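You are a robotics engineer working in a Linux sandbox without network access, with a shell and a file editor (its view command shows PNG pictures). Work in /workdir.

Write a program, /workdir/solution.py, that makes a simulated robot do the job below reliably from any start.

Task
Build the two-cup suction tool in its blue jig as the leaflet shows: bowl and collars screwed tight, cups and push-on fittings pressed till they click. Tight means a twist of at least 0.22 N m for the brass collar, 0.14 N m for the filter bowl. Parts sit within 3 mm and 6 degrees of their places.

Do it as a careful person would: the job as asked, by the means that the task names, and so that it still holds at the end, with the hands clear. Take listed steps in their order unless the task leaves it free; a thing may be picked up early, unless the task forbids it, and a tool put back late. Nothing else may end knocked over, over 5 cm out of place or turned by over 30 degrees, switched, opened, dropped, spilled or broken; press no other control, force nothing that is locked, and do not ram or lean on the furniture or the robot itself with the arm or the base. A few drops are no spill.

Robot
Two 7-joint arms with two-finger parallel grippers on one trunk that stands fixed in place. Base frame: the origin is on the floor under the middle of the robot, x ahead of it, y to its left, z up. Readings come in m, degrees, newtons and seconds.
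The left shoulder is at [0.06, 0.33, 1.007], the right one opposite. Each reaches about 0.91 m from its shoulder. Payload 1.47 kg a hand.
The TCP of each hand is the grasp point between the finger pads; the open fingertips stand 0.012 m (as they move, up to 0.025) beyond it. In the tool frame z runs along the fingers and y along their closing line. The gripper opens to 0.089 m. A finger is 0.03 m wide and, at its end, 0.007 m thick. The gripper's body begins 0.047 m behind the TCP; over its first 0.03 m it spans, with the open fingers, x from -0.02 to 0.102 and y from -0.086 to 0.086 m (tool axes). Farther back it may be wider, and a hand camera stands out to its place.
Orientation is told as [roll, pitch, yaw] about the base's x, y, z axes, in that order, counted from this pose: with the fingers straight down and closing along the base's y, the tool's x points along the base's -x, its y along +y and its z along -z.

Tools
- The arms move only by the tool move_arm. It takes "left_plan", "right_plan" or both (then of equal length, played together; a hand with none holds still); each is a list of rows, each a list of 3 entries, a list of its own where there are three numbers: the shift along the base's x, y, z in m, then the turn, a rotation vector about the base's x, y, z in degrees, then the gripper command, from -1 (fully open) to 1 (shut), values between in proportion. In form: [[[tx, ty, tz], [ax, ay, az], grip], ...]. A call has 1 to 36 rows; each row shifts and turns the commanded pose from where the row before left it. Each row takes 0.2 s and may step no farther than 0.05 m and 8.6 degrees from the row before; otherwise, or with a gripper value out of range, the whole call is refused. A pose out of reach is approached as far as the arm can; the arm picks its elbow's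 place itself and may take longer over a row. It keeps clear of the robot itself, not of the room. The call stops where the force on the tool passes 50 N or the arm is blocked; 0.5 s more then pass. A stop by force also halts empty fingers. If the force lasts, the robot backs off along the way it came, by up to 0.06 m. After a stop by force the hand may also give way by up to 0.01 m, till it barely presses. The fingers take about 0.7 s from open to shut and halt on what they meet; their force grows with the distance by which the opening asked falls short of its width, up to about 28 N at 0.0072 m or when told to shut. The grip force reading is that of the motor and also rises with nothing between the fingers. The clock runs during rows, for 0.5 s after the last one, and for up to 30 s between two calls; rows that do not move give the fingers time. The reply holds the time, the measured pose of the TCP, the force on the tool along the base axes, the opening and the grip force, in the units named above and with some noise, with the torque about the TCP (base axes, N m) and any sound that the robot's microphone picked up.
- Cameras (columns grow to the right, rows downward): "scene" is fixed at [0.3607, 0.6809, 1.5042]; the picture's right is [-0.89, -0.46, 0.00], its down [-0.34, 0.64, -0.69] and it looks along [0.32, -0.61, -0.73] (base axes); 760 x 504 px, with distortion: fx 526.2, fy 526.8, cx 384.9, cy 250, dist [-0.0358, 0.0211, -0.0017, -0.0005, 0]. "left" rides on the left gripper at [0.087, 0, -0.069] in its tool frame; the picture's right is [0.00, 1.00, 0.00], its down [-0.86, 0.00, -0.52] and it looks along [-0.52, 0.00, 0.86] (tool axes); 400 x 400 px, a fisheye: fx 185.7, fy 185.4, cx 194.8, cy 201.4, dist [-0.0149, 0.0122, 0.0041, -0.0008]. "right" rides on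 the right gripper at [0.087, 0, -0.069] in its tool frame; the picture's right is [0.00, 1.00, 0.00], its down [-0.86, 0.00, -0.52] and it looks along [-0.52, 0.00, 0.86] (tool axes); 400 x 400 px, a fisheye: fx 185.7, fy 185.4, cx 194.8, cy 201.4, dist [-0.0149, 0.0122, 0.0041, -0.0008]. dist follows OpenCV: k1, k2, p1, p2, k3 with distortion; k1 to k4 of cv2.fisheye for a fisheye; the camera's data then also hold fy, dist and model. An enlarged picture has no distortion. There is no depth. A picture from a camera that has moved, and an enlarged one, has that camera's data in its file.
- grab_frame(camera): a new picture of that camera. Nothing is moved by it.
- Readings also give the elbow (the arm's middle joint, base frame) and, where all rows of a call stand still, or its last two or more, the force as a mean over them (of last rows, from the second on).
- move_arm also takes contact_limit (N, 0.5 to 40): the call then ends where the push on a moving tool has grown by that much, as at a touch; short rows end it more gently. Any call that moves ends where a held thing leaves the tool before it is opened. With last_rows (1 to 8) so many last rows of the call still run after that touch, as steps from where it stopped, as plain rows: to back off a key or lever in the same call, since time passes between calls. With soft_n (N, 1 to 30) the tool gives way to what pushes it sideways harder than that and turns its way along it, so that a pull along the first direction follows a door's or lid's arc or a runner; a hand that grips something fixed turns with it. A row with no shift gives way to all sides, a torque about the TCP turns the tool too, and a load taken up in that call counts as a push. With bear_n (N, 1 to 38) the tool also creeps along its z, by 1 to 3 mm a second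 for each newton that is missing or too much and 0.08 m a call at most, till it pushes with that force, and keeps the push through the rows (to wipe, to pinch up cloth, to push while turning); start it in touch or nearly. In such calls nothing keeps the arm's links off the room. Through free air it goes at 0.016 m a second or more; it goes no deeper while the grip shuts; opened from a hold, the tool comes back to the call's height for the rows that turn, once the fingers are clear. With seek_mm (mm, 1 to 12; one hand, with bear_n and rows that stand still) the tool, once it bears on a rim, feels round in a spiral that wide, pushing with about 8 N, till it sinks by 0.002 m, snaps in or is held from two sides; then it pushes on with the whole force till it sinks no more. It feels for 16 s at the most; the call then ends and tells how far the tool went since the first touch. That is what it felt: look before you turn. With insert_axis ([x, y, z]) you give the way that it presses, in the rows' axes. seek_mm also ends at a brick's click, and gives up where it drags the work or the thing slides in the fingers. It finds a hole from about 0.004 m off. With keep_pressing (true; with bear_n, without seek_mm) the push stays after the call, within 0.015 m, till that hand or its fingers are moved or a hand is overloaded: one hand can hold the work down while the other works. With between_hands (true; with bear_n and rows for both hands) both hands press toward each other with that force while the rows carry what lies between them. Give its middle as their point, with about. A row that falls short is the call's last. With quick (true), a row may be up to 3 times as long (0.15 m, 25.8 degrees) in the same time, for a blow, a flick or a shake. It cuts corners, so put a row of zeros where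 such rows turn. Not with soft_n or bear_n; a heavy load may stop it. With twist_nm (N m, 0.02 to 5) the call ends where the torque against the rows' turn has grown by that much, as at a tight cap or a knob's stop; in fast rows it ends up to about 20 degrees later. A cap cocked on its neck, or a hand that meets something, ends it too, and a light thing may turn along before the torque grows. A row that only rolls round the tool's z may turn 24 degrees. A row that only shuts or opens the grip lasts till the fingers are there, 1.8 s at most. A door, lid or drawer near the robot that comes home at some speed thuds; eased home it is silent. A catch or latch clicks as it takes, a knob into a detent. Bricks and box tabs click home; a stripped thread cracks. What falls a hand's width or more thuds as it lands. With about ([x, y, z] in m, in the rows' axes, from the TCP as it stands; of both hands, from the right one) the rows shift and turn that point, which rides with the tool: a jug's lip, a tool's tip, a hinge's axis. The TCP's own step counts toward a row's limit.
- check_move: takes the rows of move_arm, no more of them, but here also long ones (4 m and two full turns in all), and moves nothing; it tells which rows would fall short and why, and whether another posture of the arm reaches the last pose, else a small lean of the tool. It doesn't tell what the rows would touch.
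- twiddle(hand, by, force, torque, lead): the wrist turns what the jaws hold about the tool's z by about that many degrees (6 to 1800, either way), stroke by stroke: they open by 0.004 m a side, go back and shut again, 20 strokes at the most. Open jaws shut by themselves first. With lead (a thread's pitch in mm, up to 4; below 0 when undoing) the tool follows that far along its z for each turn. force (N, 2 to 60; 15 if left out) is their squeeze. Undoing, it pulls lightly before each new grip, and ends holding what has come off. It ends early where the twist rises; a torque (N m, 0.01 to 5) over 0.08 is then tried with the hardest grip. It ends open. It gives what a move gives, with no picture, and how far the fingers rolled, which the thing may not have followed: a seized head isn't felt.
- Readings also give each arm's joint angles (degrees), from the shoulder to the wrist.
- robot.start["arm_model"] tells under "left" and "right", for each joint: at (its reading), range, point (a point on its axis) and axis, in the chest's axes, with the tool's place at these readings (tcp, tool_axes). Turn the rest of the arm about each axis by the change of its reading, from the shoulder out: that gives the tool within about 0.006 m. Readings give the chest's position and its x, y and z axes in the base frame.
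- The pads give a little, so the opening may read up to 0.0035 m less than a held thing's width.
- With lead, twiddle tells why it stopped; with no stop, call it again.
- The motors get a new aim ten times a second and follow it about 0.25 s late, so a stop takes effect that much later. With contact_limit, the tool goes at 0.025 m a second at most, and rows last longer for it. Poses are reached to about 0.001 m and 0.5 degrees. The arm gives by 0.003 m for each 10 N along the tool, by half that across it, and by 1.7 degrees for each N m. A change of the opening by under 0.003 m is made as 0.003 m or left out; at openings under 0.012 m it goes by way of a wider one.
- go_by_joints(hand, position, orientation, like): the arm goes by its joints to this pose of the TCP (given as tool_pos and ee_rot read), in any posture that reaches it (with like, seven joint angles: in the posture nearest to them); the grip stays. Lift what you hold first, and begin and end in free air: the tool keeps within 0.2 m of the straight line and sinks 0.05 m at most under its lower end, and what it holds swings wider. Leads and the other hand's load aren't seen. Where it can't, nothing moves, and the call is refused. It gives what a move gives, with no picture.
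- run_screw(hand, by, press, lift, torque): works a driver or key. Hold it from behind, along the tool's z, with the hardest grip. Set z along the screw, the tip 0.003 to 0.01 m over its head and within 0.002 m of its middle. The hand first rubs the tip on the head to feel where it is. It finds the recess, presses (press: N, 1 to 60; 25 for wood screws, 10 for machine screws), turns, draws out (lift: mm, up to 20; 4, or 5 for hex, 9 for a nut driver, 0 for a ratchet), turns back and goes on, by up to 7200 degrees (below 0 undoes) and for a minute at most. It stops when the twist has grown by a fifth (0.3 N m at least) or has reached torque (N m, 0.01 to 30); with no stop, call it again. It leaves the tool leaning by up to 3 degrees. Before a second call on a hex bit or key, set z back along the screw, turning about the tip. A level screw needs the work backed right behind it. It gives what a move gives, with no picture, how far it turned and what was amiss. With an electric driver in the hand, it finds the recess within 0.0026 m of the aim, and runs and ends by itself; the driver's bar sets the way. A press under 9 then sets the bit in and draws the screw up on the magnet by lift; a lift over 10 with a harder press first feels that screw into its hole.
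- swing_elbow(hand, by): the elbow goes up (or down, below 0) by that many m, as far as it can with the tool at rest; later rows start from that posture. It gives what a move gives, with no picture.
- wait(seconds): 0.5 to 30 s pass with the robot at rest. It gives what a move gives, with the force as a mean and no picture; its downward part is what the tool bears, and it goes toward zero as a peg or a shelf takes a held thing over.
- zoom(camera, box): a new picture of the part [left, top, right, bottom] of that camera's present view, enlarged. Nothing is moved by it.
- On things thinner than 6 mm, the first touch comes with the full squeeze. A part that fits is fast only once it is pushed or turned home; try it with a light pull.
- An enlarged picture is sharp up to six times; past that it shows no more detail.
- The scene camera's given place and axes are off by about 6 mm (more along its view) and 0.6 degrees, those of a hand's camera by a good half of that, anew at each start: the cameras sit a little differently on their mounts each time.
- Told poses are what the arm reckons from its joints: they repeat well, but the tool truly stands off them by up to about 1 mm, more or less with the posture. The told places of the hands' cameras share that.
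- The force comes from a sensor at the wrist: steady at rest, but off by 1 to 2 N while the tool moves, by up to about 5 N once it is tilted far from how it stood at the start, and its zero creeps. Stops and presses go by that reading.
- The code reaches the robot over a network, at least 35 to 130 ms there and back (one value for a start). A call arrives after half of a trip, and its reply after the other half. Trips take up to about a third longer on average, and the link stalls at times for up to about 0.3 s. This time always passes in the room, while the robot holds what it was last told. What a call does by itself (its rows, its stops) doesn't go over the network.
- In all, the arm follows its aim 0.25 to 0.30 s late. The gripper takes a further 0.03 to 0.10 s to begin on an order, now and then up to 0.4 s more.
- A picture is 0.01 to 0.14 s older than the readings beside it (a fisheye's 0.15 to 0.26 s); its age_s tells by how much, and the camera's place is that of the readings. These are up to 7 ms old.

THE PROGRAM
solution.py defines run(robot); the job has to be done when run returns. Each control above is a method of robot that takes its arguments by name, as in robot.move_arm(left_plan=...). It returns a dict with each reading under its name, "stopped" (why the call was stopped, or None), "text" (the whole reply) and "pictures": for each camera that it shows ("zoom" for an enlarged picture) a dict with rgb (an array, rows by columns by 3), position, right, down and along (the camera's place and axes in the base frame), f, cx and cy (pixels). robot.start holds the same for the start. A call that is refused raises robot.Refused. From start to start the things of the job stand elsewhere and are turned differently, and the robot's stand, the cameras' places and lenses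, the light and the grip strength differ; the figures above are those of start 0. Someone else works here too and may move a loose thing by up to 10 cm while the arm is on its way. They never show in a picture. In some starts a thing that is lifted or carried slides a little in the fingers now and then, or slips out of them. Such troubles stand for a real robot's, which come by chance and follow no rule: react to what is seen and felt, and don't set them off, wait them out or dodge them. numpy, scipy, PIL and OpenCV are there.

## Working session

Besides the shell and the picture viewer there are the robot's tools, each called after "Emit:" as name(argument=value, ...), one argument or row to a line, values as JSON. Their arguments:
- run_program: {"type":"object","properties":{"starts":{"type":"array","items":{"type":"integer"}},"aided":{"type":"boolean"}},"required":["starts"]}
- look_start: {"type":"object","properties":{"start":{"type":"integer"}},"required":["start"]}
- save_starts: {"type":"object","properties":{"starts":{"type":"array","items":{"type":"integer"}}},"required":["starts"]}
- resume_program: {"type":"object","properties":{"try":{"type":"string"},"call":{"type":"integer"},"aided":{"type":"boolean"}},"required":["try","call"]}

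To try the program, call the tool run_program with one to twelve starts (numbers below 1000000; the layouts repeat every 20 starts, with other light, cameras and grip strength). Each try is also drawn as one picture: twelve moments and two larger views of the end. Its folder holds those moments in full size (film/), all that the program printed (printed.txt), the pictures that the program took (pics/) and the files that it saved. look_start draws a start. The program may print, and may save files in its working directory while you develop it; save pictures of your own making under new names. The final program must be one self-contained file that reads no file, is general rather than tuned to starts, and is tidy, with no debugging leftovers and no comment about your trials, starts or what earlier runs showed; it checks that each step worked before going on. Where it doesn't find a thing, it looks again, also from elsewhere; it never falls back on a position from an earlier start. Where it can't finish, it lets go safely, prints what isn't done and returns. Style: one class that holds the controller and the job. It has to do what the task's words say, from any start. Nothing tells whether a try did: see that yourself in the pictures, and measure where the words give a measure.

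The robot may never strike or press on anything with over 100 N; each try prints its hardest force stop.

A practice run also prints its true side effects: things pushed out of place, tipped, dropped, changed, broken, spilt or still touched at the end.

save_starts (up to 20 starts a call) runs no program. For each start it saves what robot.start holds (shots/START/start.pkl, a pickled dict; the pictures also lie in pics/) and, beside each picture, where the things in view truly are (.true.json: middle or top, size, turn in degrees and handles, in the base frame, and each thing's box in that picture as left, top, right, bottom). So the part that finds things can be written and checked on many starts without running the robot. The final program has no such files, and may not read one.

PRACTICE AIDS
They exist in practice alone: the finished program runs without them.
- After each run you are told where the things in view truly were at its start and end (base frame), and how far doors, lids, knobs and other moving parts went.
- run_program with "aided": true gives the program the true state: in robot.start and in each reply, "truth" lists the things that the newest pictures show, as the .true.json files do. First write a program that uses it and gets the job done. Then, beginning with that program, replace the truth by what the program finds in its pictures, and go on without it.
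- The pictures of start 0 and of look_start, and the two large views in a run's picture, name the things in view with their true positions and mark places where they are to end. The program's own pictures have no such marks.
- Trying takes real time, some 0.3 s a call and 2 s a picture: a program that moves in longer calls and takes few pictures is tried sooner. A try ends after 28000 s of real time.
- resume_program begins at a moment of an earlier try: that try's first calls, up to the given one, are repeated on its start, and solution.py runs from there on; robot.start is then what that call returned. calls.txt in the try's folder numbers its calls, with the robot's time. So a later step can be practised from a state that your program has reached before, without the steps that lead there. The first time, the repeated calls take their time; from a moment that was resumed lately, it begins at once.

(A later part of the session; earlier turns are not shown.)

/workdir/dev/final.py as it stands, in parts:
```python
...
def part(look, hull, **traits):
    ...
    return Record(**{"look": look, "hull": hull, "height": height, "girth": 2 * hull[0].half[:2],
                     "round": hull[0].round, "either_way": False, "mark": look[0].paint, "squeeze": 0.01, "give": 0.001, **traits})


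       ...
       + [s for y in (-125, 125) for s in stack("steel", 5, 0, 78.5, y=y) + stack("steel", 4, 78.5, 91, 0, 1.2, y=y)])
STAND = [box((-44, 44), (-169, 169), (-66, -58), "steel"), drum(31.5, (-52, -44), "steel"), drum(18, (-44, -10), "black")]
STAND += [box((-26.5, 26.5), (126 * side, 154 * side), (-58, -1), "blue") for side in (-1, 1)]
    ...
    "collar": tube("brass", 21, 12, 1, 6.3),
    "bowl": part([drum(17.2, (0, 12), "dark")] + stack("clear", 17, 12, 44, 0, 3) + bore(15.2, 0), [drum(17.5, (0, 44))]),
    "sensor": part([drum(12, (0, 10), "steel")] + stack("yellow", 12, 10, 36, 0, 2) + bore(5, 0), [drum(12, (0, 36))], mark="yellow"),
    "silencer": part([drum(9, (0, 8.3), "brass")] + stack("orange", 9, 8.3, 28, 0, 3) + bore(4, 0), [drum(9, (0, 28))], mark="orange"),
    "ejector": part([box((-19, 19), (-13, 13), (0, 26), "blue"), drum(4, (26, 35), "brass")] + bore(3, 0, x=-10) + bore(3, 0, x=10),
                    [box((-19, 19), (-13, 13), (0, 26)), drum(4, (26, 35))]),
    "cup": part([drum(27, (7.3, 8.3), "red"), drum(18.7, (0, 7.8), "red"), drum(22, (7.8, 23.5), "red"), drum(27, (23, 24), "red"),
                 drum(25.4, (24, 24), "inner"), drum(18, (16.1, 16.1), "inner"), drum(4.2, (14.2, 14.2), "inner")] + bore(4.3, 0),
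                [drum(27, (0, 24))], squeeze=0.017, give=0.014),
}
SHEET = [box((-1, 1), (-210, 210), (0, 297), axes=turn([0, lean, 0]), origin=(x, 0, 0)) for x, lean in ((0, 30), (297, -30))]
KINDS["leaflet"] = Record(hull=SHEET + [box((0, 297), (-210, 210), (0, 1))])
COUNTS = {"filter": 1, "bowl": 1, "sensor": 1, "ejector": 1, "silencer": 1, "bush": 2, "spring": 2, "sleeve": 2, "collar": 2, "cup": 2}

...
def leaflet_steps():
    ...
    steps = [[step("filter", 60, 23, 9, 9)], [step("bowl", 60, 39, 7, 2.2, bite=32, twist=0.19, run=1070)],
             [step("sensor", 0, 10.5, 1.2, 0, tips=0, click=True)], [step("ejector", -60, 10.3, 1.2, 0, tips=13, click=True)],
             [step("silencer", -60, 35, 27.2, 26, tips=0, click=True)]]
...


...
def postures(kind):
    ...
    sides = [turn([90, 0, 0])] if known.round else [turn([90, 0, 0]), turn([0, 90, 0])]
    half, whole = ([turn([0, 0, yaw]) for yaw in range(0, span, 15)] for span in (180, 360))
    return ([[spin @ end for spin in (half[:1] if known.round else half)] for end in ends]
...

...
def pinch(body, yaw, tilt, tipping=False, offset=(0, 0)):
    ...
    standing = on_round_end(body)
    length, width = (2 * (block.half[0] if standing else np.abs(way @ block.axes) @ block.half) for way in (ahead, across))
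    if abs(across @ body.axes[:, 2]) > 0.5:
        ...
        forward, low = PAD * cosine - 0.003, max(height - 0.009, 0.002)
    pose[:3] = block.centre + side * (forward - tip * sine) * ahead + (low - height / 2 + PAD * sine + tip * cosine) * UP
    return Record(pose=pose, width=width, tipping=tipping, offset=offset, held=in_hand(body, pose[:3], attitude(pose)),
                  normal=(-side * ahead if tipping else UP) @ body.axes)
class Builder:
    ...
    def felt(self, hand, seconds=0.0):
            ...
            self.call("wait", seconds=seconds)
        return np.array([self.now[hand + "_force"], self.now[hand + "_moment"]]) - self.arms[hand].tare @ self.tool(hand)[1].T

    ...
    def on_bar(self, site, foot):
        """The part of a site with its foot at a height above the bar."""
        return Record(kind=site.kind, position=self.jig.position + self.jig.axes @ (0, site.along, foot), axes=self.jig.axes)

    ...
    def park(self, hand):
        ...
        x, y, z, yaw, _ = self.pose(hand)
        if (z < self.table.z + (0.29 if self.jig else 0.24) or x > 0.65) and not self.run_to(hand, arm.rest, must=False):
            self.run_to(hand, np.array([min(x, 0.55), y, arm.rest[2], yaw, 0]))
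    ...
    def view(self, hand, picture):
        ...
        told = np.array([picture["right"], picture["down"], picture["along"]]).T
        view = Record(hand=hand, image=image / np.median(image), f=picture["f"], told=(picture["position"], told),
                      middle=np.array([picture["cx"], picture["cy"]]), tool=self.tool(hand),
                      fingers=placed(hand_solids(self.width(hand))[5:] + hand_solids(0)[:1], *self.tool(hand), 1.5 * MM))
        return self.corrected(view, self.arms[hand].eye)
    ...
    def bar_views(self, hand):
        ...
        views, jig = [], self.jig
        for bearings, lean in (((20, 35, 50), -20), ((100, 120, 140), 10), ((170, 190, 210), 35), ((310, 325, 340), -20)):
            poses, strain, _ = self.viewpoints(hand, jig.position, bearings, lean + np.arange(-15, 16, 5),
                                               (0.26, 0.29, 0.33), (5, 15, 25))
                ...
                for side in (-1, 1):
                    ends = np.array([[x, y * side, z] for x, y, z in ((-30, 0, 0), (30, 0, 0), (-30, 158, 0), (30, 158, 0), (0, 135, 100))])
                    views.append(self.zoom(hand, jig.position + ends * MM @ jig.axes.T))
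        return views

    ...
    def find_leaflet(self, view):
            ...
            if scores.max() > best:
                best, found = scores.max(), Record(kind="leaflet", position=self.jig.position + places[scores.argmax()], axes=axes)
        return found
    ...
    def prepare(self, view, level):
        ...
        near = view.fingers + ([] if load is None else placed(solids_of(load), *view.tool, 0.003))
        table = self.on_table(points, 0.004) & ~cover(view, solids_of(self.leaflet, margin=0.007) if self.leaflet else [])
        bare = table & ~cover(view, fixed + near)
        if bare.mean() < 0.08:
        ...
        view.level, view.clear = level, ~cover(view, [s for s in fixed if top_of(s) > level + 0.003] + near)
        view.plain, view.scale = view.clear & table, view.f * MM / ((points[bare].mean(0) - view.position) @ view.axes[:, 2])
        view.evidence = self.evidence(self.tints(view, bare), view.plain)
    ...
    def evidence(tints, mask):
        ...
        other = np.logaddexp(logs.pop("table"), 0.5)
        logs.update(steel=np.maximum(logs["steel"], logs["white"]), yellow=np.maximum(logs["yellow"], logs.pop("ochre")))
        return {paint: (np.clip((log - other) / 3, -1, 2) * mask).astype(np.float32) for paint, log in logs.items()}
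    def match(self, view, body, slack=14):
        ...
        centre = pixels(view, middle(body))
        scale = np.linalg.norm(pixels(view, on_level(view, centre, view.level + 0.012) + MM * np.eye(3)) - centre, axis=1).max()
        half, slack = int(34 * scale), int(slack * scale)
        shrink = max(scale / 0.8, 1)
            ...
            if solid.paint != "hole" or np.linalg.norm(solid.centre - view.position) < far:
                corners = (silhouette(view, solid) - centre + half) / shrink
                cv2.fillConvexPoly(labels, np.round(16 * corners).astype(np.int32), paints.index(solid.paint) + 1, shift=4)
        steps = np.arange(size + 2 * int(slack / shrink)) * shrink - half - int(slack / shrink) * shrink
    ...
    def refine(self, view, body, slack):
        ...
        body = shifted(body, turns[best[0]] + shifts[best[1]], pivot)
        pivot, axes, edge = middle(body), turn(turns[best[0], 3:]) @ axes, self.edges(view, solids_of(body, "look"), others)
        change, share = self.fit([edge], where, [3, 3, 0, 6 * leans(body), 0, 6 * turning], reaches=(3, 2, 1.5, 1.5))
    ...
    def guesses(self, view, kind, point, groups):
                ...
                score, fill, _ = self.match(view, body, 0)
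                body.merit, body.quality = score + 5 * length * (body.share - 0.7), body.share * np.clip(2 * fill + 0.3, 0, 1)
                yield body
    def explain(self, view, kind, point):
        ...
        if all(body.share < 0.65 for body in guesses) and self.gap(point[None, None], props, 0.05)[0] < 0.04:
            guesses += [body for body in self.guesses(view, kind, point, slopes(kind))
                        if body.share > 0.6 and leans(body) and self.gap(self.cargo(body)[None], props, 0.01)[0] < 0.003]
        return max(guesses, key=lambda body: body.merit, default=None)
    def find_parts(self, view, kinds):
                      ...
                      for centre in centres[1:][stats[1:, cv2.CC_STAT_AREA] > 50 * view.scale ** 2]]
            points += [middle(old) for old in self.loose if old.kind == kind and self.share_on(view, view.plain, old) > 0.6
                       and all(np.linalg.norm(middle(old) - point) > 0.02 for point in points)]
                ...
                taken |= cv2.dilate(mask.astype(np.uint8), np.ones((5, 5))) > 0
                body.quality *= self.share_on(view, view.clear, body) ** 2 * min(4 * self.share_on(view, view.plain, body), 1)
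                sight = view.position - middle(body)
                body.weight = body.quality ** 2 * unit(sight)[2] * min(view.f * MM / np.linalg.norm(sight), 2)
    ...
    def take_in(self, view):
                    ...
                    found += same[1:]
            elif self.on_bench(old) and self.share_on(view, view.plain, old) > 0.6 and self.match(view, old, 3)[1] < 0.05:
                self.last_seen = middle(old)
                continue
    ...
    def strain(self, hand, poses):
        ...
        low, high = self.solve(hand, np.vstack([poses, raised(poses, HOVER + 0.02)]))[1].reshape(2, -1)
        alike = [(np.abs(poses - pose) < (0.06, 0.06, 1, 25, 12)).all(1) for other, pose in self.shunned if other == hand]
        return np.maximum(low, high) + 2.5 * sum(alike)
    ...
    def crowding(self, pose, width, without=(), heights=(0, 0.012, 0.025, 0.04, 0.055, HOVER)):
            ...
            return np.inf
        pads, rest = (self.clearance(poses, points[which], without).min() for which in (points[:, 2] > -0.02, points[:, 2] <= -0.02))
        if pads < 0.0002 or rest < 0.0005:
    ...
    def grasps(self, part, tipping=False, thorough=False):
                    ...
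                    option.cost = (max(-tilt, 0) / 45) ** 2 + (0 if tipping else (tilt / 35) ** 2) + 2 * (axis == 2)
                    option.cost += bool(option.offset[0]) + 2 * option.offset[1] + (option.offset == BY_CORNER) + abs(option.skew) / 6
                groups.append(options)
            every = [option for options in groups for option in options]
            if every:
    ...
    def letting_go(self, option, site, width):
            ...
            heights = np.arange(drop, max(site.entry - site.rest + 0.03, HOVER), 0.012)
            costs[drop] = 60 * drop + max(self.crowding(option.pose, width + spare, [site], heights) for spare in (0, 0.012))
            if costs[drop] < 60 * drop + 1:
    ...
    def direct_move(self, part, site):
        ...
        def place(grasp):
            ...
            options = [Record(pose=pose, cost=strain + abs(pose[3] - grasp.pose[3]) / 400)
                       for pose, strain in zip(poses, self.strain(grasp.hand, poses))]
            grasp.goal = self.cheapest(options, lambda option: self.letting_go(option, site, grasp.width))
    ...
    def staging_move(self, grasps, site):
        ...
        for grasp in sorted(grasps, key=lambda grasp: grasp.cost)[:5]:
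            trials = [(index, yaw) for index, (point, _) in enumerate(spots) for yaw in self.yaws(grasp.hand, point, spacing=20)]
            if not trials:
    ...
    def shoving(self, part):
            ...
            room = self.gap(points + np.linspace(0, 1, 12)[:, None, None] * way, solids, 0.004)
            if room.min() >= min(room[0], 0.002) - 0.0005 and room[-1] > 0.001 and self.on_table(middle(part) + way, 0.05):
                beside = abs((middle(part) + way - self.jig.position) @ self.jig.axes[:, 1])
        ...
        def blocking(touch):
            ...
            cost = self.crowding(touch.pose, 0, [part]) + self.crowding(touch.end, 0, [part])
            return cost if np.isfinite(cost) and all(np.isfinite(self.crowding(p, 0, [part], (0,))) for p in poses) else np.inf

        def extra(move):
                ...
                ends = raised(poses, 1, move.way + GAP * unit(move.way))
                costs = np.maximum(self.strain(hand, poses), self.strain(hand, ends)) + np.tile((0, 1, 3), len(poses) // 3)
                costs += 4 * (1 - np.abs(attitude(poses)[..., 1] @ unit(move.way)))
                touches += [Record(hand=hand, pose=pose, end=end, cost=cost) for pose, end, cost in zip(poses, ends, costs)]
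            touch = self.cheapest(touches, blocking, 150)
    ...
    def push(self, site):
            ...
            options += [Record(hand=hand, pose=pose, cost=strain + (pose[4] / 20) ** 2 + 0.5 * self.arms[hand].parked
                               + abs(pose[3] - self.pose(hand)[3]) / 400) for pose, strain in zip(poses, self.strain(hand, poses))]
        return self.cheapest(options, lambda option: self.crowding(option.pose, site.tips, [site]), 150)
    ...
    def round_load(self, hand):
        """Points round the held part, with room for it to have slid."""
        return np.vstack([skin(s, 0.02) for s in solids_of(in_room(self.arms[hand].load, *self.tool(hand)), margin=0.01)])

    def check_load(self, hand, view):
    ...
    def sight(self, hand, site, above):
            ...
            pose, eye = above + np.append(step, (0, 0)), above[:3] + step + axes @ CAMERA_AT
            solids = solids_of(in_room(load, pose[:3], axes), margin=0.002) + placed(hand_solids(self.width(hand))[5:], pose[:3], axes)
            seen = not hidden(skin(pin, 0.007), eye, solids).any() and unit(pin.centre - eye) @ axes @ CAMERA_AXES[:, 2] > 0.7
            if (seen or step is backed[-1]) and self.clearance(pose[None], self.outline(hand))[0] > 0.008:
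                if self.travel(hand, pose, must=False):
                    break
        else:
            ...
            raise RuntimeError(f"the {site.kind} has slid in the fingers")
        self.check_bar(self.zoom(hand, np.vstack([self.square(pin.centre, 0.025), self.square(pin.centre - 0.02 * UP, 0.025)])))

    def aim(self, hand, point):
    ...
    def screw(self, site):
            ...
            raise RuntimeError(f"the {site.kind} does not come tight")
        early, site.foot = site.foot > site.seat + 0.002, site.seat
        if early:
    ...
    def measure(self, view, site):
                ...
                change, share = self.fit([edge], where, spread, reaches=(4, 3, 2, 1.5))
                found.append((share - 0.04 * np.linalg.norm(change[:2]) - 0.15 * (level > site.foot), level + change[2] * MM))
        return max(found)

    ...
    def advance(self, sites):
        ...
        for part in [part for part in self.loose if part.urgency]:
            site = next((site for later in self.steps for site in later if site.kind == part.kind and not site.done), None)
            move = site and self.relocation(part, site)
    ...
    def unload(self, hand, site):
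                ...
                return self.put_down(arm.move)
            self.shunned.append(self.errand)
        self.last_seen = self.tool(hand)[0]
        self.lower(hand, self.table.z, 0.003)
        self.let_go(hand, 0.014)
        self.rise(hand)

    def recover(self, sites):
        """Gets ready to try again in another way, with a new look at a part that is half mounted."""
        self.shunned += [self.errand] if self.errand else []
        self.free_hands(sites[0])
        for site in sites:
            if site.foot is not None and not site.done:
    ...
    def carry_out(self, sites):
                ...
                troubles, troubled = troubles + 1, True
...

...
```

```bash
cd /workdir/dev; cp final.py /tmp/final_before.py; cat > /tmp/e.py <<'E'
from ed import *
def br(f,before,after):
    """line break between two adjoining pieces, aligned to the open bracket"""
    p='/workdir/dev/src/'+f; s=open(p).read(); key=before+' '+after; assert s.count(key)==1,(f,key,s.count(key))
    i=s.index(key)+len(before); depth=0; j=i
    while True:
        j-=1; c=s[j]
        if c in ')]}': depth+=1
        if c in '([{':
            if depth==0: break
            depth-=1
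    col=j-s.rfind('\n',0,j)
    assert s.count('\n',j,i)<4,(f,key)
    open(p,'w').write(s[:i]+'\n'+' '*col+s[i+1:])
f='p0b_kinds.py'
br(f,'"mark": look[0].paint,','"squeeze"')
br(f,'(-52, -44), "steel"),','drum(18')
br(f,'bore(15.2, 0),','[drum(17.5')
br(f,'bore(5, 0),','[drum(12, (0, 36))]')
br(f,'bore(4, 0),','[drum(9, (0, 28))]')
sub(f,'''drum(4, (26, 35), "brass")] + bore(3, 0, x=-10)''','''drum(4, (26, 35), "brass")]
                    + bore(3, 0, x=-10)''')
sub(f,'''drum(22, (7.8, 23.5), "red"), drum(27, (23, 24), "red"),
                 drum(25.4, (24, 24), "inner"), drum(18, (16.1, 16.1), "inner"), drum(4.2''','''drum(22, (7.8, 23.5), "red"),
                 drum(27, (23, 24), "red"), drum(25.4, (24, 24), "inner"), drum(18, (16.1, 16.1), "inner"),
                 drum(4.2''')
br(f,'origin=(x, 0, 0))','for x, lean')
br(f,'"silencer": 1,','"bush"')
br(f,'tips=0, click=True)],','[step("ejector"')
br(f,'@ block.half)','for way in (ahead, across)')
sub(f,'''    pose[:3] = block.centre + side * (forward - tip * sine) * ahead + (low - height / 2 + PAD * sine + tip * cosine) * UP
''','''    pose[:3] = (block.centre + side * (forward - tip * sine) * ahead
                + (low - height / 2 + PAD * sine + tip * cosine) * UP)
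''')
f='p1_motion.py'
sub(f,'''        return np.array([self.now[hand + "_force"], self.now[hand + "_moment"]]) - self.arms''','''        reading = np.array([self.now[hand + "_force"], self.now[hand + "_moment"]])
        return reading - self.arms''')
br(f,'(0, site.along, foot),','axes=self.jig.axes')
sub(f,'''        if (z < self.table.z + (0.29 if self.jig else 0.24) or x > 0.65) and not''','''        among_things = z < self.table.z + (0.29 if self.jig else 0.24) or x > 0.65
        if among_things and not''')
f='p2_vision.py'
sub(f,'''        view = Record(hand=hand, image=''','''        fingers = hand_solids(self.width(hand))[5:] + hand_solids(0)[:1]
        view = Record(hand=hand, image=''')
sub(f,'placed(hand_solids(self.width(hand))[5:] + hand_solids(0)[:1], *self','placed(fingers, *self')
f='p3_look.py'
sub(f,'''        for bearings, lean in (((20, 35, 50), -20), ((100, 120, 140), 10), ((170, 190, 210), 35), ((310, 325, 340), -20)):
''','''        half = np.array([(-30, 0, 0), (30, 0, 0), (-30, 158, 0), (30, 158, 0), (0, 135, 100)])
        stances = (((20, 35, 50), -20), ((100, 120, 140), 10), ((170, 190, 210), 35), ((310, 325, 340), -20))
        for bearings, lean in stances:
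''')
cut(f,'''                    ends = np.array([[x, y * side''','''        return views''','''                    views.append(self.zoom(hand, jig.position + half * (1, side, 1) * MM @ jig.axes.T))
''')
f='p4_find.py'
sub(f,'''                best, found = scores.max(), Record(kind="leaflet"''','''                best = scores.max()
                found = Record(kind="leaflet"''')
f='p5_parts.py'
sub(f,'''        table = self.on_table(points, 0.004) & ~cover(view, solids_of(self.leaflet, margin=0.007) if self.leaflet else [])
''','''        paper = solids_of(self.leaflet, margin=0.007) if self.leaflet else []
        table = self.on_table(points, 0.004) & ~cover(view, paper)
''')
sub(f,'''        view.plain, view.scale = view.clear & table, view.f''','''        view.plain = view.clear & table
        view.scale = view.f''')
br(f,'logs["white"]),','yellow=')
sub(f,'''        scale = np.linalg.norm(pixels(view, on_level(view, centre, view.level + 0.012) + MM * np.eye(3)) - centre, axis=1).max()
''','''        beside = on_level(view, centre, view.level + 0.012) + MM * np.eye(3)
        scale = np.linalg.norm(pixels(view, beside) - centre, axis=1).max()
''')
sub(f,'''                corners = (silhouette(view, solid) - centre + half) / shrink
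                cv2.fillConvexPoly(labels, np.round(16 * corners).astype(np.int32), paints''','''                corners = np.round(16 * ((silhouette(view, solid) - centre + half) / shrink)).astype(np.int32)
                cv2.fillConvexPoly(labels, corners, paints''')
sub(f,'''        pivot, axes, edge = middle(body), turn(turns[best[0], 3:]) @ axes, self.edges''','''        pivot, axes = middle(body), turn(turns[best[0], 3:]) @ axes
        edge = self.edges''')
sub(f,'''                body.merit, body.quality = score + 5 * length * (body.share - 0.7), body.share''','''                body.merit = score + 5 * length * (body.share - 0.7)
                body.quality = body.share''')
sub(f,'''slopes(kind))
                        if body.share > 0.6 and leans(body) and self.gap''','''slopes(kind)) if body.share > 0.6
                        and leans(body) and self.gap''')
br(f,'[middle(old) for old in self.loose','if old.kind == kind')
sub(f,'''                body.quality *= self.share_on(view, view.clear, body) ** 2 * min(4 * self.share_on(view, view.plain, body), 1)
''','''                clear, plain = self.share_on(view, view.clear, body), self.share_on(view, view.plain, body)
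                body.quality *= clear ** 2 * min(4 * plain, 1)
''')
sub(f,'''            elif self.on_bench(old) and self.share_on(view, view.plain, old) > 0.6 and self.match(view, old, 3)[1] < 0.05:
''','''            elif (self.on_bench(old) and self.share_on(view, view.plain, old) > 0.6
                  and self.match(view, old, 3)[1] < 0.05):
''')
f='p6_plan.py'
br(f,'25, 12)).all(1)','for other, pose')
br(f,'points[which], without).min()','for which in')
sub(f,'''2 * option.offset[1] + (option.offset == BY_CORNER) + abs(option.skew) / 6
''','''2 * option.offset[1] + (option.offset == BY_CORNER)
                    option.cost += abs(option.skew) / 6
''')
br(f,'[site], heights)','for spare in (0, 0.012)')
br(f,'in enumerate(spots)','for yaw in')
sub(f,'''            if room.min() >= min(room[0], 0.002) - 0.0005 and room[-1] > 0.001 and self''','''            free = room.min() >= min(room[0], 0.002) - 0.0005 and room[-1] > 0.001
            if free and self''')
sub(f,'''            return cost if np.isfinite(cost) and all(np.isfinite(self.crowding(p, 0, [part], (0,))) for p in poses) else np.inf
''','''            free = np.isfinite(cost) and all(np.isfinite(self.crowding(pose, 0, [part], (0,))) for pose in poses)
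            return cost if free else np.inf
''')
sub(f,'''self.strain(hand, ends)) + np.tile((0, 1, 3), len(poses) // 3)
''','''self.strain(hand, ends))
                costs += np.tile((0, 1, 3), len(poses) // 3)
''')
br(f,'end=end, cost=cost)','for pose, end, cost')
br(f,'self.pose(hand)[3]) / 400)','for pose, strain')
f='p7_act.py'
sub(f,'''        return np.vstack([skin(s, 0.02) for s in solids_of(in_room(self.arms[hand].load, *self.tool(hand)), margin=0.01)])
''','''        part = in_room(self.arms[hand].load, *self.tool(hand))
        return np.vstack([skin(solid, 0.02) for solid in solids_of(part, margin=0.01)])
''')
sub(f,'''margin=0.002) + placed(hand_solids(self.width(hand))[5:], pose[:3], axes)
            seen = not hidden(skin(pin, 0.007), eye, solids).any() and unit(pin.centre - eye) @ axes @ CAMERA_AXES[:, 2] > 0.7
''','''margin=0.002)
            solids += placed(hand_solids(self.width(hand))[5:], pose[:3], axes)
            ahead = unit(pin.centre - eye) @ axes @ CAMERA_AXES[:, 2] > 0.7
            seen = ahead and not hidden(skin(pin, 0.007), eye, solids).any()
''')
sub(f,'''        self.check_bar(self.zoom(hand, np.vstack([self.square(pin.centre, 0.025), self.square(pin.centre - 0.02 * UP, 0.025)])))
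''','''        corners = np.vstack([self.square(pin.centre, 0.025), self.square(pin.centre - 0.02 * UP, 0.025)])
        self.check_bar(self.zoom(hand, corners))
''')
sub(f,'''                found.append((share - 0.04 * np.linalg.norm(change[:2]) - 0.15 * (level > site.foot), level + change[2] * MM))
''','''                share -= 0.04 * np.linalg.norm(change[:2]) + 0.15 * (level > site.foot)
                found.append((share, level + change[2] * MM))
''')
f='p8_job.py'
br(f,'for later in self.steps for site in later','if site.kind == part.kind')
cut(f,'''        for action in [lambda: self.free_hands''','''    def build(''','''        for action, subject in [(self.free_hands, self.steps[0][0])] * 2 + [(self.park, hand) for hand in HANDS]:
            try:
                action(subject)
            except Exception as trouble:
                print(f"While withdrawing: {trouble}.")

''')
sub(f,'''        """Does the whole job, and tells what is left undone."""''','''        """Does the whole job; whatever goes wrong, it withdraws and tells what is left undone."""''')
sub(f,'''        except (RuntimeError, self.robot.Refused) as trouble:
            undone =''','''        except Exception as trouble:
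            undone =''')
E
PYTHONPATH=. python3 /tmp/e.py && python3 mkfinal.py && python3 lint.py && diff /tmp/final_before.py final.py | grep '^>' | cut -c1-135
```

```text
2237 119
Counter({100: 115, 110: 80})
no docstring: ['heading', 'unit', 'wrap', 'raised', 'top_of', 'pixels', 'grid', 'middle', 'solids_of', 'slimmest', 'upright', 'on_round_end', 'leans', 'in_room', '__init__', 'describe_arm', 'call', 'joints', 'width', 'rows', 'line', 'grip', 'mounted', 'cargo', 'ways', 'corrected', 'square', 'on_table', 'holding', 'check_grip', 'let_go', 'run']
>                      "round": hull[0].round, "either_way": False, "mark": look[0].paint,
>                      "squeeze": 0.01, "give": 0.001, **traits})
> STAND = [box((-44, 44), (-169, 169), (-66, -58), "steel"), drum(31.5, (-52, -44), "steel"),
>          drum(18, (-44, -10), "black")]
>     "bowl": part([drum(17.2, (0, 12), "dark")] + stack("clear", 17, 12, 44, 0, 3) + bore(15.2, 0),
>                  [drum(17.5, (0, 44))]),
>     "sensor": part([drum(12, (0, 10), "steel")] + stack("yellow", 12, 10, 36, 0, 2) + bore(5, 0),
>                    [drum(12, (0, 36))], mark="yellow"),
>     "silencer": part([drum(9, (0, 8.3), "brass")] + stack("orange", 9, 8.3, 28, 0, 3) + bore(4, 0),
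>                      [drum(9, (0, 28))], mark="orange"),
>     "ejector": part([box((-19, 19), (-13, 13), (0, 26), "blue"), drum(4, (26, 35), "brass")]
>                     + bore(3, 0, x=-10) + bore(3, 0, x=10),
>     "cup": part([drum(27, (7.3, 8.3), "red"), drum(18.7, (0, 7.8), "red"), drum(22, (7.8, 23.5), "red"),
>                  drum(27, (23, 24), "red"), drum(25.4, (24, 24), "inner"), drum(18, (16.1, 16.1), "inner"),
>                  drum(4.2, (14.2, 14.2), "inner")] + bore(4.3, 0),
> SHEET = [box((-1, 1), (-210, 210), (0, 297), axes=turn([0, lean, 0]), origin=(x, 0, 0))
>          for x, lean in ((0, 30), (297, -30))]
> COUNTS = {"filter": 1, "bowl": 1, "sensor": 1, "ejector": 1, "silencer": 1,
>           "bush": 2, "spring": 2, "sleeve": 2, "collar": 2, "cup": 2}
>              [step("sensor", 0, 10.5, 1.2, 0, tips=0, click=True)],
>              [step("ejector", -60, 10.3, 1.2, 0, tips=13, click=True)],
>     length, width = (2 * (block.half[0] if standing else np.abs(way @ block.axes) @ block.half)
>                      for way in (ahead, across))
>     pose[:3] = (block.centre + side * (forward - tip * sine) * ahead
>                 + (low - height / 2 + PAD * sine + tip * cosine) * UP)
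>         reading = np.array([self.now[hand + "_force"], self.now[hand + "_moment"]])
>         return reading - self.arms[hand].tare @ self.tool(hand)[1].T
>         return Record(kind=site.kind, position=self.jig.position + self.jig.axes @ (0, site.along, foot),
>                       axes=self.jig.axes)
>         among_things = z < self.table.z + (0.29 if self.jig else 0.24) or x > 0.65
>         if among_things and not self.run_to(hand, arm.rest, must=False):
>         fingers = hand_solids(self.width(hand))[5:] + hand_solids(0)[:1]
>                       fingers=placed(fingers, *self.tool(hand), 1.5 * MM))
>         half = np.array([(-30, 0, 0), (30, 0, 0), (-30, 158, 0), (30, 158, 0), (0, 135, 100)])
>         stances = (((20, 35, 50), -20), ((100, 120, 140), 10), ((170, 190, 210), 35), ((310, 325, 340), -20))
>         for bearings, lean in stances:
>                     views.append(self.zoom(hand, jig.position + half * (1, side, 1) * MM @ jig.axes.T))
>                 best = scores.max()
>                 found = Record(kind="leaflet", position=self.jig.position + places[scores.argmax()], axes=axes)
>         paper = solids_of(self.leaflet, margin=0.007) if self.leaflet else []
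>         table = self.on_table(points, 0.004) & ~cover(view, paper)
>         view.plain = view.clear & table
>         view.scale = view.f * MM / ((points[bare].mean(0) - view.position) @ view.axes[:, 2])
>         logs.update(steel=np.maximum(logs["steel"], logs["white"]),
>                     yellow=np.maximum(logs["yellow"], logs.pop("ochre")))
>         beside = on_level(view, centre, view.level + 0.012) + MM * np.eye(3)
>         scale = np.linalg.norm(pixels(view, beside) - centre, axis=1).max()
>                 corners = np.round(16 * ((silhouette(view, solid) - centre + half) / shrink)).astype(np.int32)
>                 cv2.fillConvexPoly(labels, corners, paints.index(solid.paint) + 1, shift=4)
>         pivot, axes = middle(body), turn(turns[best[0], 3:]) @ axes
>         edge = self.edges(view, solids_of(body, "look"), others)
>                 body.merit = score + 5 * length * (body.share - 0.7)
>                 body.quality = body.share * np.clip(2 * fill + 0.3, 0, 1)
>             guesses += [body for body in self.guesses(view, kind, point, slopes(kind)) if body.share > 0.6
>                         and leans(body) and self.gap(self.cargo(body)[None], props, 0.01)[0] < 0.003]
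>             points += [middle(old) for old in self.loose
>                        if old.kind == kind and self.share_on(view, view.plain, old) > 0.6
>                 clear, plain = self.share_on(view, view.clear, body), self.share_on(view, view.plain, body)
>                 body.quality *= clear ** 2 * min(4 * plain, 1)
>             elif (self.on_bench(old) and self.share_on(view, view.plain, old) > 0.6
>                   and self.match(view, old, 3)[1] < 0.05):
>         alike = [(np.abs(poses - pose) < (0.06, 0.06, 1, 25, 12)).all(1)
>                  for other, pose in self.shunned if other == hand]
>         pads, rest = (self.clearance(poses, points[which], without).min()
>                       for which in (points[:, 2] > -0.02, points[:, 2] <= -0.02))
>                     option.cost += bool(option.offset[0]) + 2 * option.offset[1] + (option.offset == BY_CORNER)
>                     option.cost += abs(option.skew) / 6
>             costs[drop] = 60 * drop + max(self.crowding(option.pose, width + spare, [site], heights)
>                                           for spare in (0, 0.012))
>             trials = [(index, yaw) for index, (point, _) in enumerate(spots)
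>                       for yaw in self.yaws(grasp.hand, point, spacing=20)]
>             free = room.min() >= min(room[0], 0.002) - 0.0005 and room[-1] > 0.001
>             if free and self.on_table(middle(part) + way, 0.05):
>             free = np.isfinite(cost) and all(np.isfinite(self.crowding(pose, 0, [part], (0,))) for pose in poses)
>             return cost if free else np.inf
>                 costs = np.maximum(self.strain(hand, poses), self.strain(hand, ends))
>                 costs += np.tile((0, 1, 3), len(poses) // 3)
>                 touches += [Record(hand=hand, pose=pose, end=end, cost=cost)
>                             for pose, end, cost in zip(poses, ends, costs)]
>                                + abs(pose[3] - self.pose(hand)[3]) / 400)
>                         for pose, strain in zip(poses, self.strain(hand, poses))]
>         part = in_room(self.arms[hand].load, *self.tool(hand))
>         return np.vstack([skin(solid, 0.02) for solid in solids_of(part, margin=0.01)])
>             solids = solids_of(in_room(load, pose[:3], axes), margin=0.002)
>             solids += placed(hand_solids(self.width(hand))[5:], pose[:3], axes)
>             ahead = unit(pin.centre - eye) @ axes @ CAMERA_AXES[:, 2] > 0.7
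>             seen = ahead and not hidden(skin(pin, 0.007), eye, solids).any()
>         corners = np.vstack([self.square(pin.centre, 0.025), self.square(pin.centre - 0.02 * UP, 0.025)])
>         self.check_bar(self.zoom(hand, corners))
>                 share -= 0.04 * np.linalg.norm(change[:2]) + 0.15 * (level > site.foot)
>                 found.append((share, level + change[2] * MM))
>             site = next((site for later in self.steps for site in later
>                          if site.kind == part.kind and not site.done), None)
>         for action, subject in [(self.free_hands, self.steps[0][0])] * 2 + [(self.park, hand) for hand in HANDS]:
>                 action(subject)
>             except Exception as trouble:
>         """Does the whole job; whatever goes wrong, it withdraws and tells what is left undone."""
>         except Exception as trouble:
```

```bash
cd /workdir/dev; cat > /tmp/e.py <<'E'
from ed import *
f='p8_job.py'
sub(f,'''            self.shunned.append(self.errand)
        self.last_seen = self.tool(hand)[0]
        self.lower(hand, self.table.z, 0.003)
        self.let_go(hand, 0.014)
        self.rise(hand)
''','''            self.shunned.append(self.errand)
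        return self.leave(hand)

    def leave(self, hand):
        """Lets what a hand may hold straight down till it rests on something, and lets go of it."""
        if self.arms[hand].load is not None:
            self.last_seen = self.tool(hand)[0]
            self.lower(hand, self.table.z, 0.003)
            self.let_go(hand, 0.014)
            self.rise(hand)
''')
sub(f,'''        for action, subject in [(self.free_hands, self.steps[0][0])] * 2 + [(self.park, hand) for hand in HANDS]:
''','''        for action, subject in [(self.free_hands, self.steps[0][0]), *product((self.leave, self.park), HANDS)]:
''')
sub(f,'''                if troubles > 7:
                    raise
''','''                if troubles > 7:
                    raise
                print(f"Trying again, as {trouble}.")
''')
f='p7_act.py'
sub(f,'''        early, site.foot = site.foot''','''        print(f"The {site.kind} is tight at {np.mean(twists[-3:]):.2f} N m.")
        early, site.foot = site.foot''')
s=open('mkfinal.py').read()
i=s.index("s=s.replace('''            except (RuntimeError"); j=s.index("s=s.rstrip")
open('mkfinal.py','w').write(s[:i]+s[j:])
E
PYTHONPATH=. python3 /tmp/e.py && python3 mkfinal.py && python3 lint.py | head -3; sed -n '/def free_hands/,$p' final.py; cp -r src src_065; cp final.py ../solution.py
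```

```text
2244 119
Counter({100: 115, 110: 80})
no docstring: ['heading', 'unit', 'wrap', 'raised', 'top_of', 'pixels', 'grid', 'middle', 'solids_of', 'slimmest', 'upright', 'on_round_end', 'leans', 'in_room', '__init__', 'describe_arm', 'call', 'joints', 'width', 'rows', 'line', 'grip', 'mounted', 'cargo', 'ways', 'corrected', 'square', 'on_table', 'holding', 'check_grip', 'let_go', 'run']
    def free_hands(self, site):
        """Backs the hands off after a trouble, and puts down what they still hold."""
        for hand, arm in self.arms.items():
            if arm.parked:
                continue
            if arm.load is not None and not self.holding(hand):
                arm.load, self.last_seen = None, self.tool(hand)[0]
            if arm.load is None and self.holding(hand):
                self.let_go(hand, 0.02)
            for _ in range(3):
                if self.clearance(self.pose(hand)[None], self.outline(hand))[0] < 0.012:
                    self.rise(hand, 0.05)
            if arm.load is not None:
                self.unload(hand, site)

    def unload(self, hand, site):
        """Puts a held part down on a good spot or, where the arm gets to none, right below the hand."""
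        arm = self.arms[hand]
        for _ in range(3):
            arm.move.held, arm.move.cost = arm.load, 0.0
            if self.staging_move([arm.move], site) and self.travel(hand, raised(arm.move.goal.pose, LIFT), must=False):
                return self.put_down(arm.move)
            self.shunned.append(self.errand)
        return self.leave(hand)

    def leave(self, hand):
        """Lets what a hand may hold straight down till it rests on something, and lets go of it."""
        if self.arms[hand].load is not None:
            self.last_seen = self.tool(hand)[0]
            self.lower(hand, self.table.z, 0.003)
            self.let_go(hand, 0.014)
            self.rise(hand)

    def recover(self, sites):
        """Gets ready to try again in another way, with a new look at a part that is half mounted."""
        self.shunned += [self.errand] if self.errand else []
        self.free_hands(sites[0])
        for site in sites:
            if site.foot is not None and not site.done:
                self.inspect(self.errand[0], site)

    def carry_out(self, sites):
        """Works at a step of the leaflet till it is done, through troubles."""
        troubles, troubled, self.shunned = 0, False, []
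        for _ in range(45):
            try:
                if troubled:
                    self.recover(sites)
                troubled = False
                self.advance(sites)
            except (RuntimeError, self.robot.Refused) as trouble:
                troubles, troubled = troubles + 1, True
                if troubles > 7:
                    raise
                print(f"Trying again, as {trouble}.")
            if all(site.done for site in sites):
                return
        raise RuntimeError(f"the {sites[0].kind} keeps getting away")

    def unseated(self, hand):
        """Whether the bar, as a hand last saw it, lies farther from its seat in the jig than its play allows."""
        return np.linalg.norm(self.arms[hand].seat - self.arms[hand].jig.position) > 0.004

    def reseat(self, site):
        """Takes the tool by a mounted part and draws it toward its seat in the jig."""
        stroke = self.stroke(site)
        if stroke is None:
            return
        hand, width = stroke.hand, stroke.grasp.width
        pose = self.come_down(hand, site, stroke.poses[len(stroke.poses) // 2], width + 0.02)
        miss = self.arms[hand].seat - self.jig.position
        if self.unseated(hand) and self.line(hand, pose, 0.005, contact_limit=6):
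            self.grip(hand, width - KINDS[site.kind].squeeze)
            for _ in range(15):
                if (pose[:3] + miss - self.tool(hand)[0]) @ miss > 0 and self.felt(hand)[0] @ unit(miss) > -11:
                    self.shift(hand, 0.002 * unit(miss))
            self.grip(hand, width + 0.02)
        self.rise(hand)

    def check_seat(self):
        """Looks whether the bar still lies in its seat, and brings it back if not."""
        for site in [*self.steps[-1], *self.steps[-1], None]:
            hand = self.errand[0]
            if self.look_aslant(hand, self.jig.position, (150, 180, 210)):
                self.check_bar(self.zoom(hand, self.square(self.jig.position, 0.08)))
            if not self.unseated(hand):
                return
            if site is None:
                raise RuntimeError("the bar does not lie in its seat in the jig")
            self.reseat(site)

    def withdraw(self):
        """Puts down what the hands may hold and brings them clear, as far as that can be done."""
        for action, subject in [(self.free_hands, self.steps[0][0]), *product((self.leave, self.park), HANDS)]:
            try:
                action(subject)
            except Exception as trouble:
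                print(f"While withdrawing: {trouble}.")

    def build(self):
        """Does the whole job; whatever goes wrong, it withdraws and tells what is left undone."""
        try:
            self.get_bearings()
            for sites in self.steps:
                self.carry_out(sites)
            self.check_seat()
            verdict = "The suction tool is built."
        except Exception as trouble:
            undone = [site.kind for sites in self.steps for site in sites if not site.done]
            verdict = f"Giving up: {trouble}. Not done: {', '.join(undone + ['the check of the whole'])}."
        self.withdraw()
        print(verdict)


def run(robot):
    Builder(robot).build()
```

```bash
cd /workdir; wc -l solution.py; cmp solution.py dev/final.py && echo same; python3 -c "import ast;ast.parse(open('solution.py').read())"; ls
```

```text
2244 solution.py
same
dev
pics
runs
shots
solution.py
start0
```

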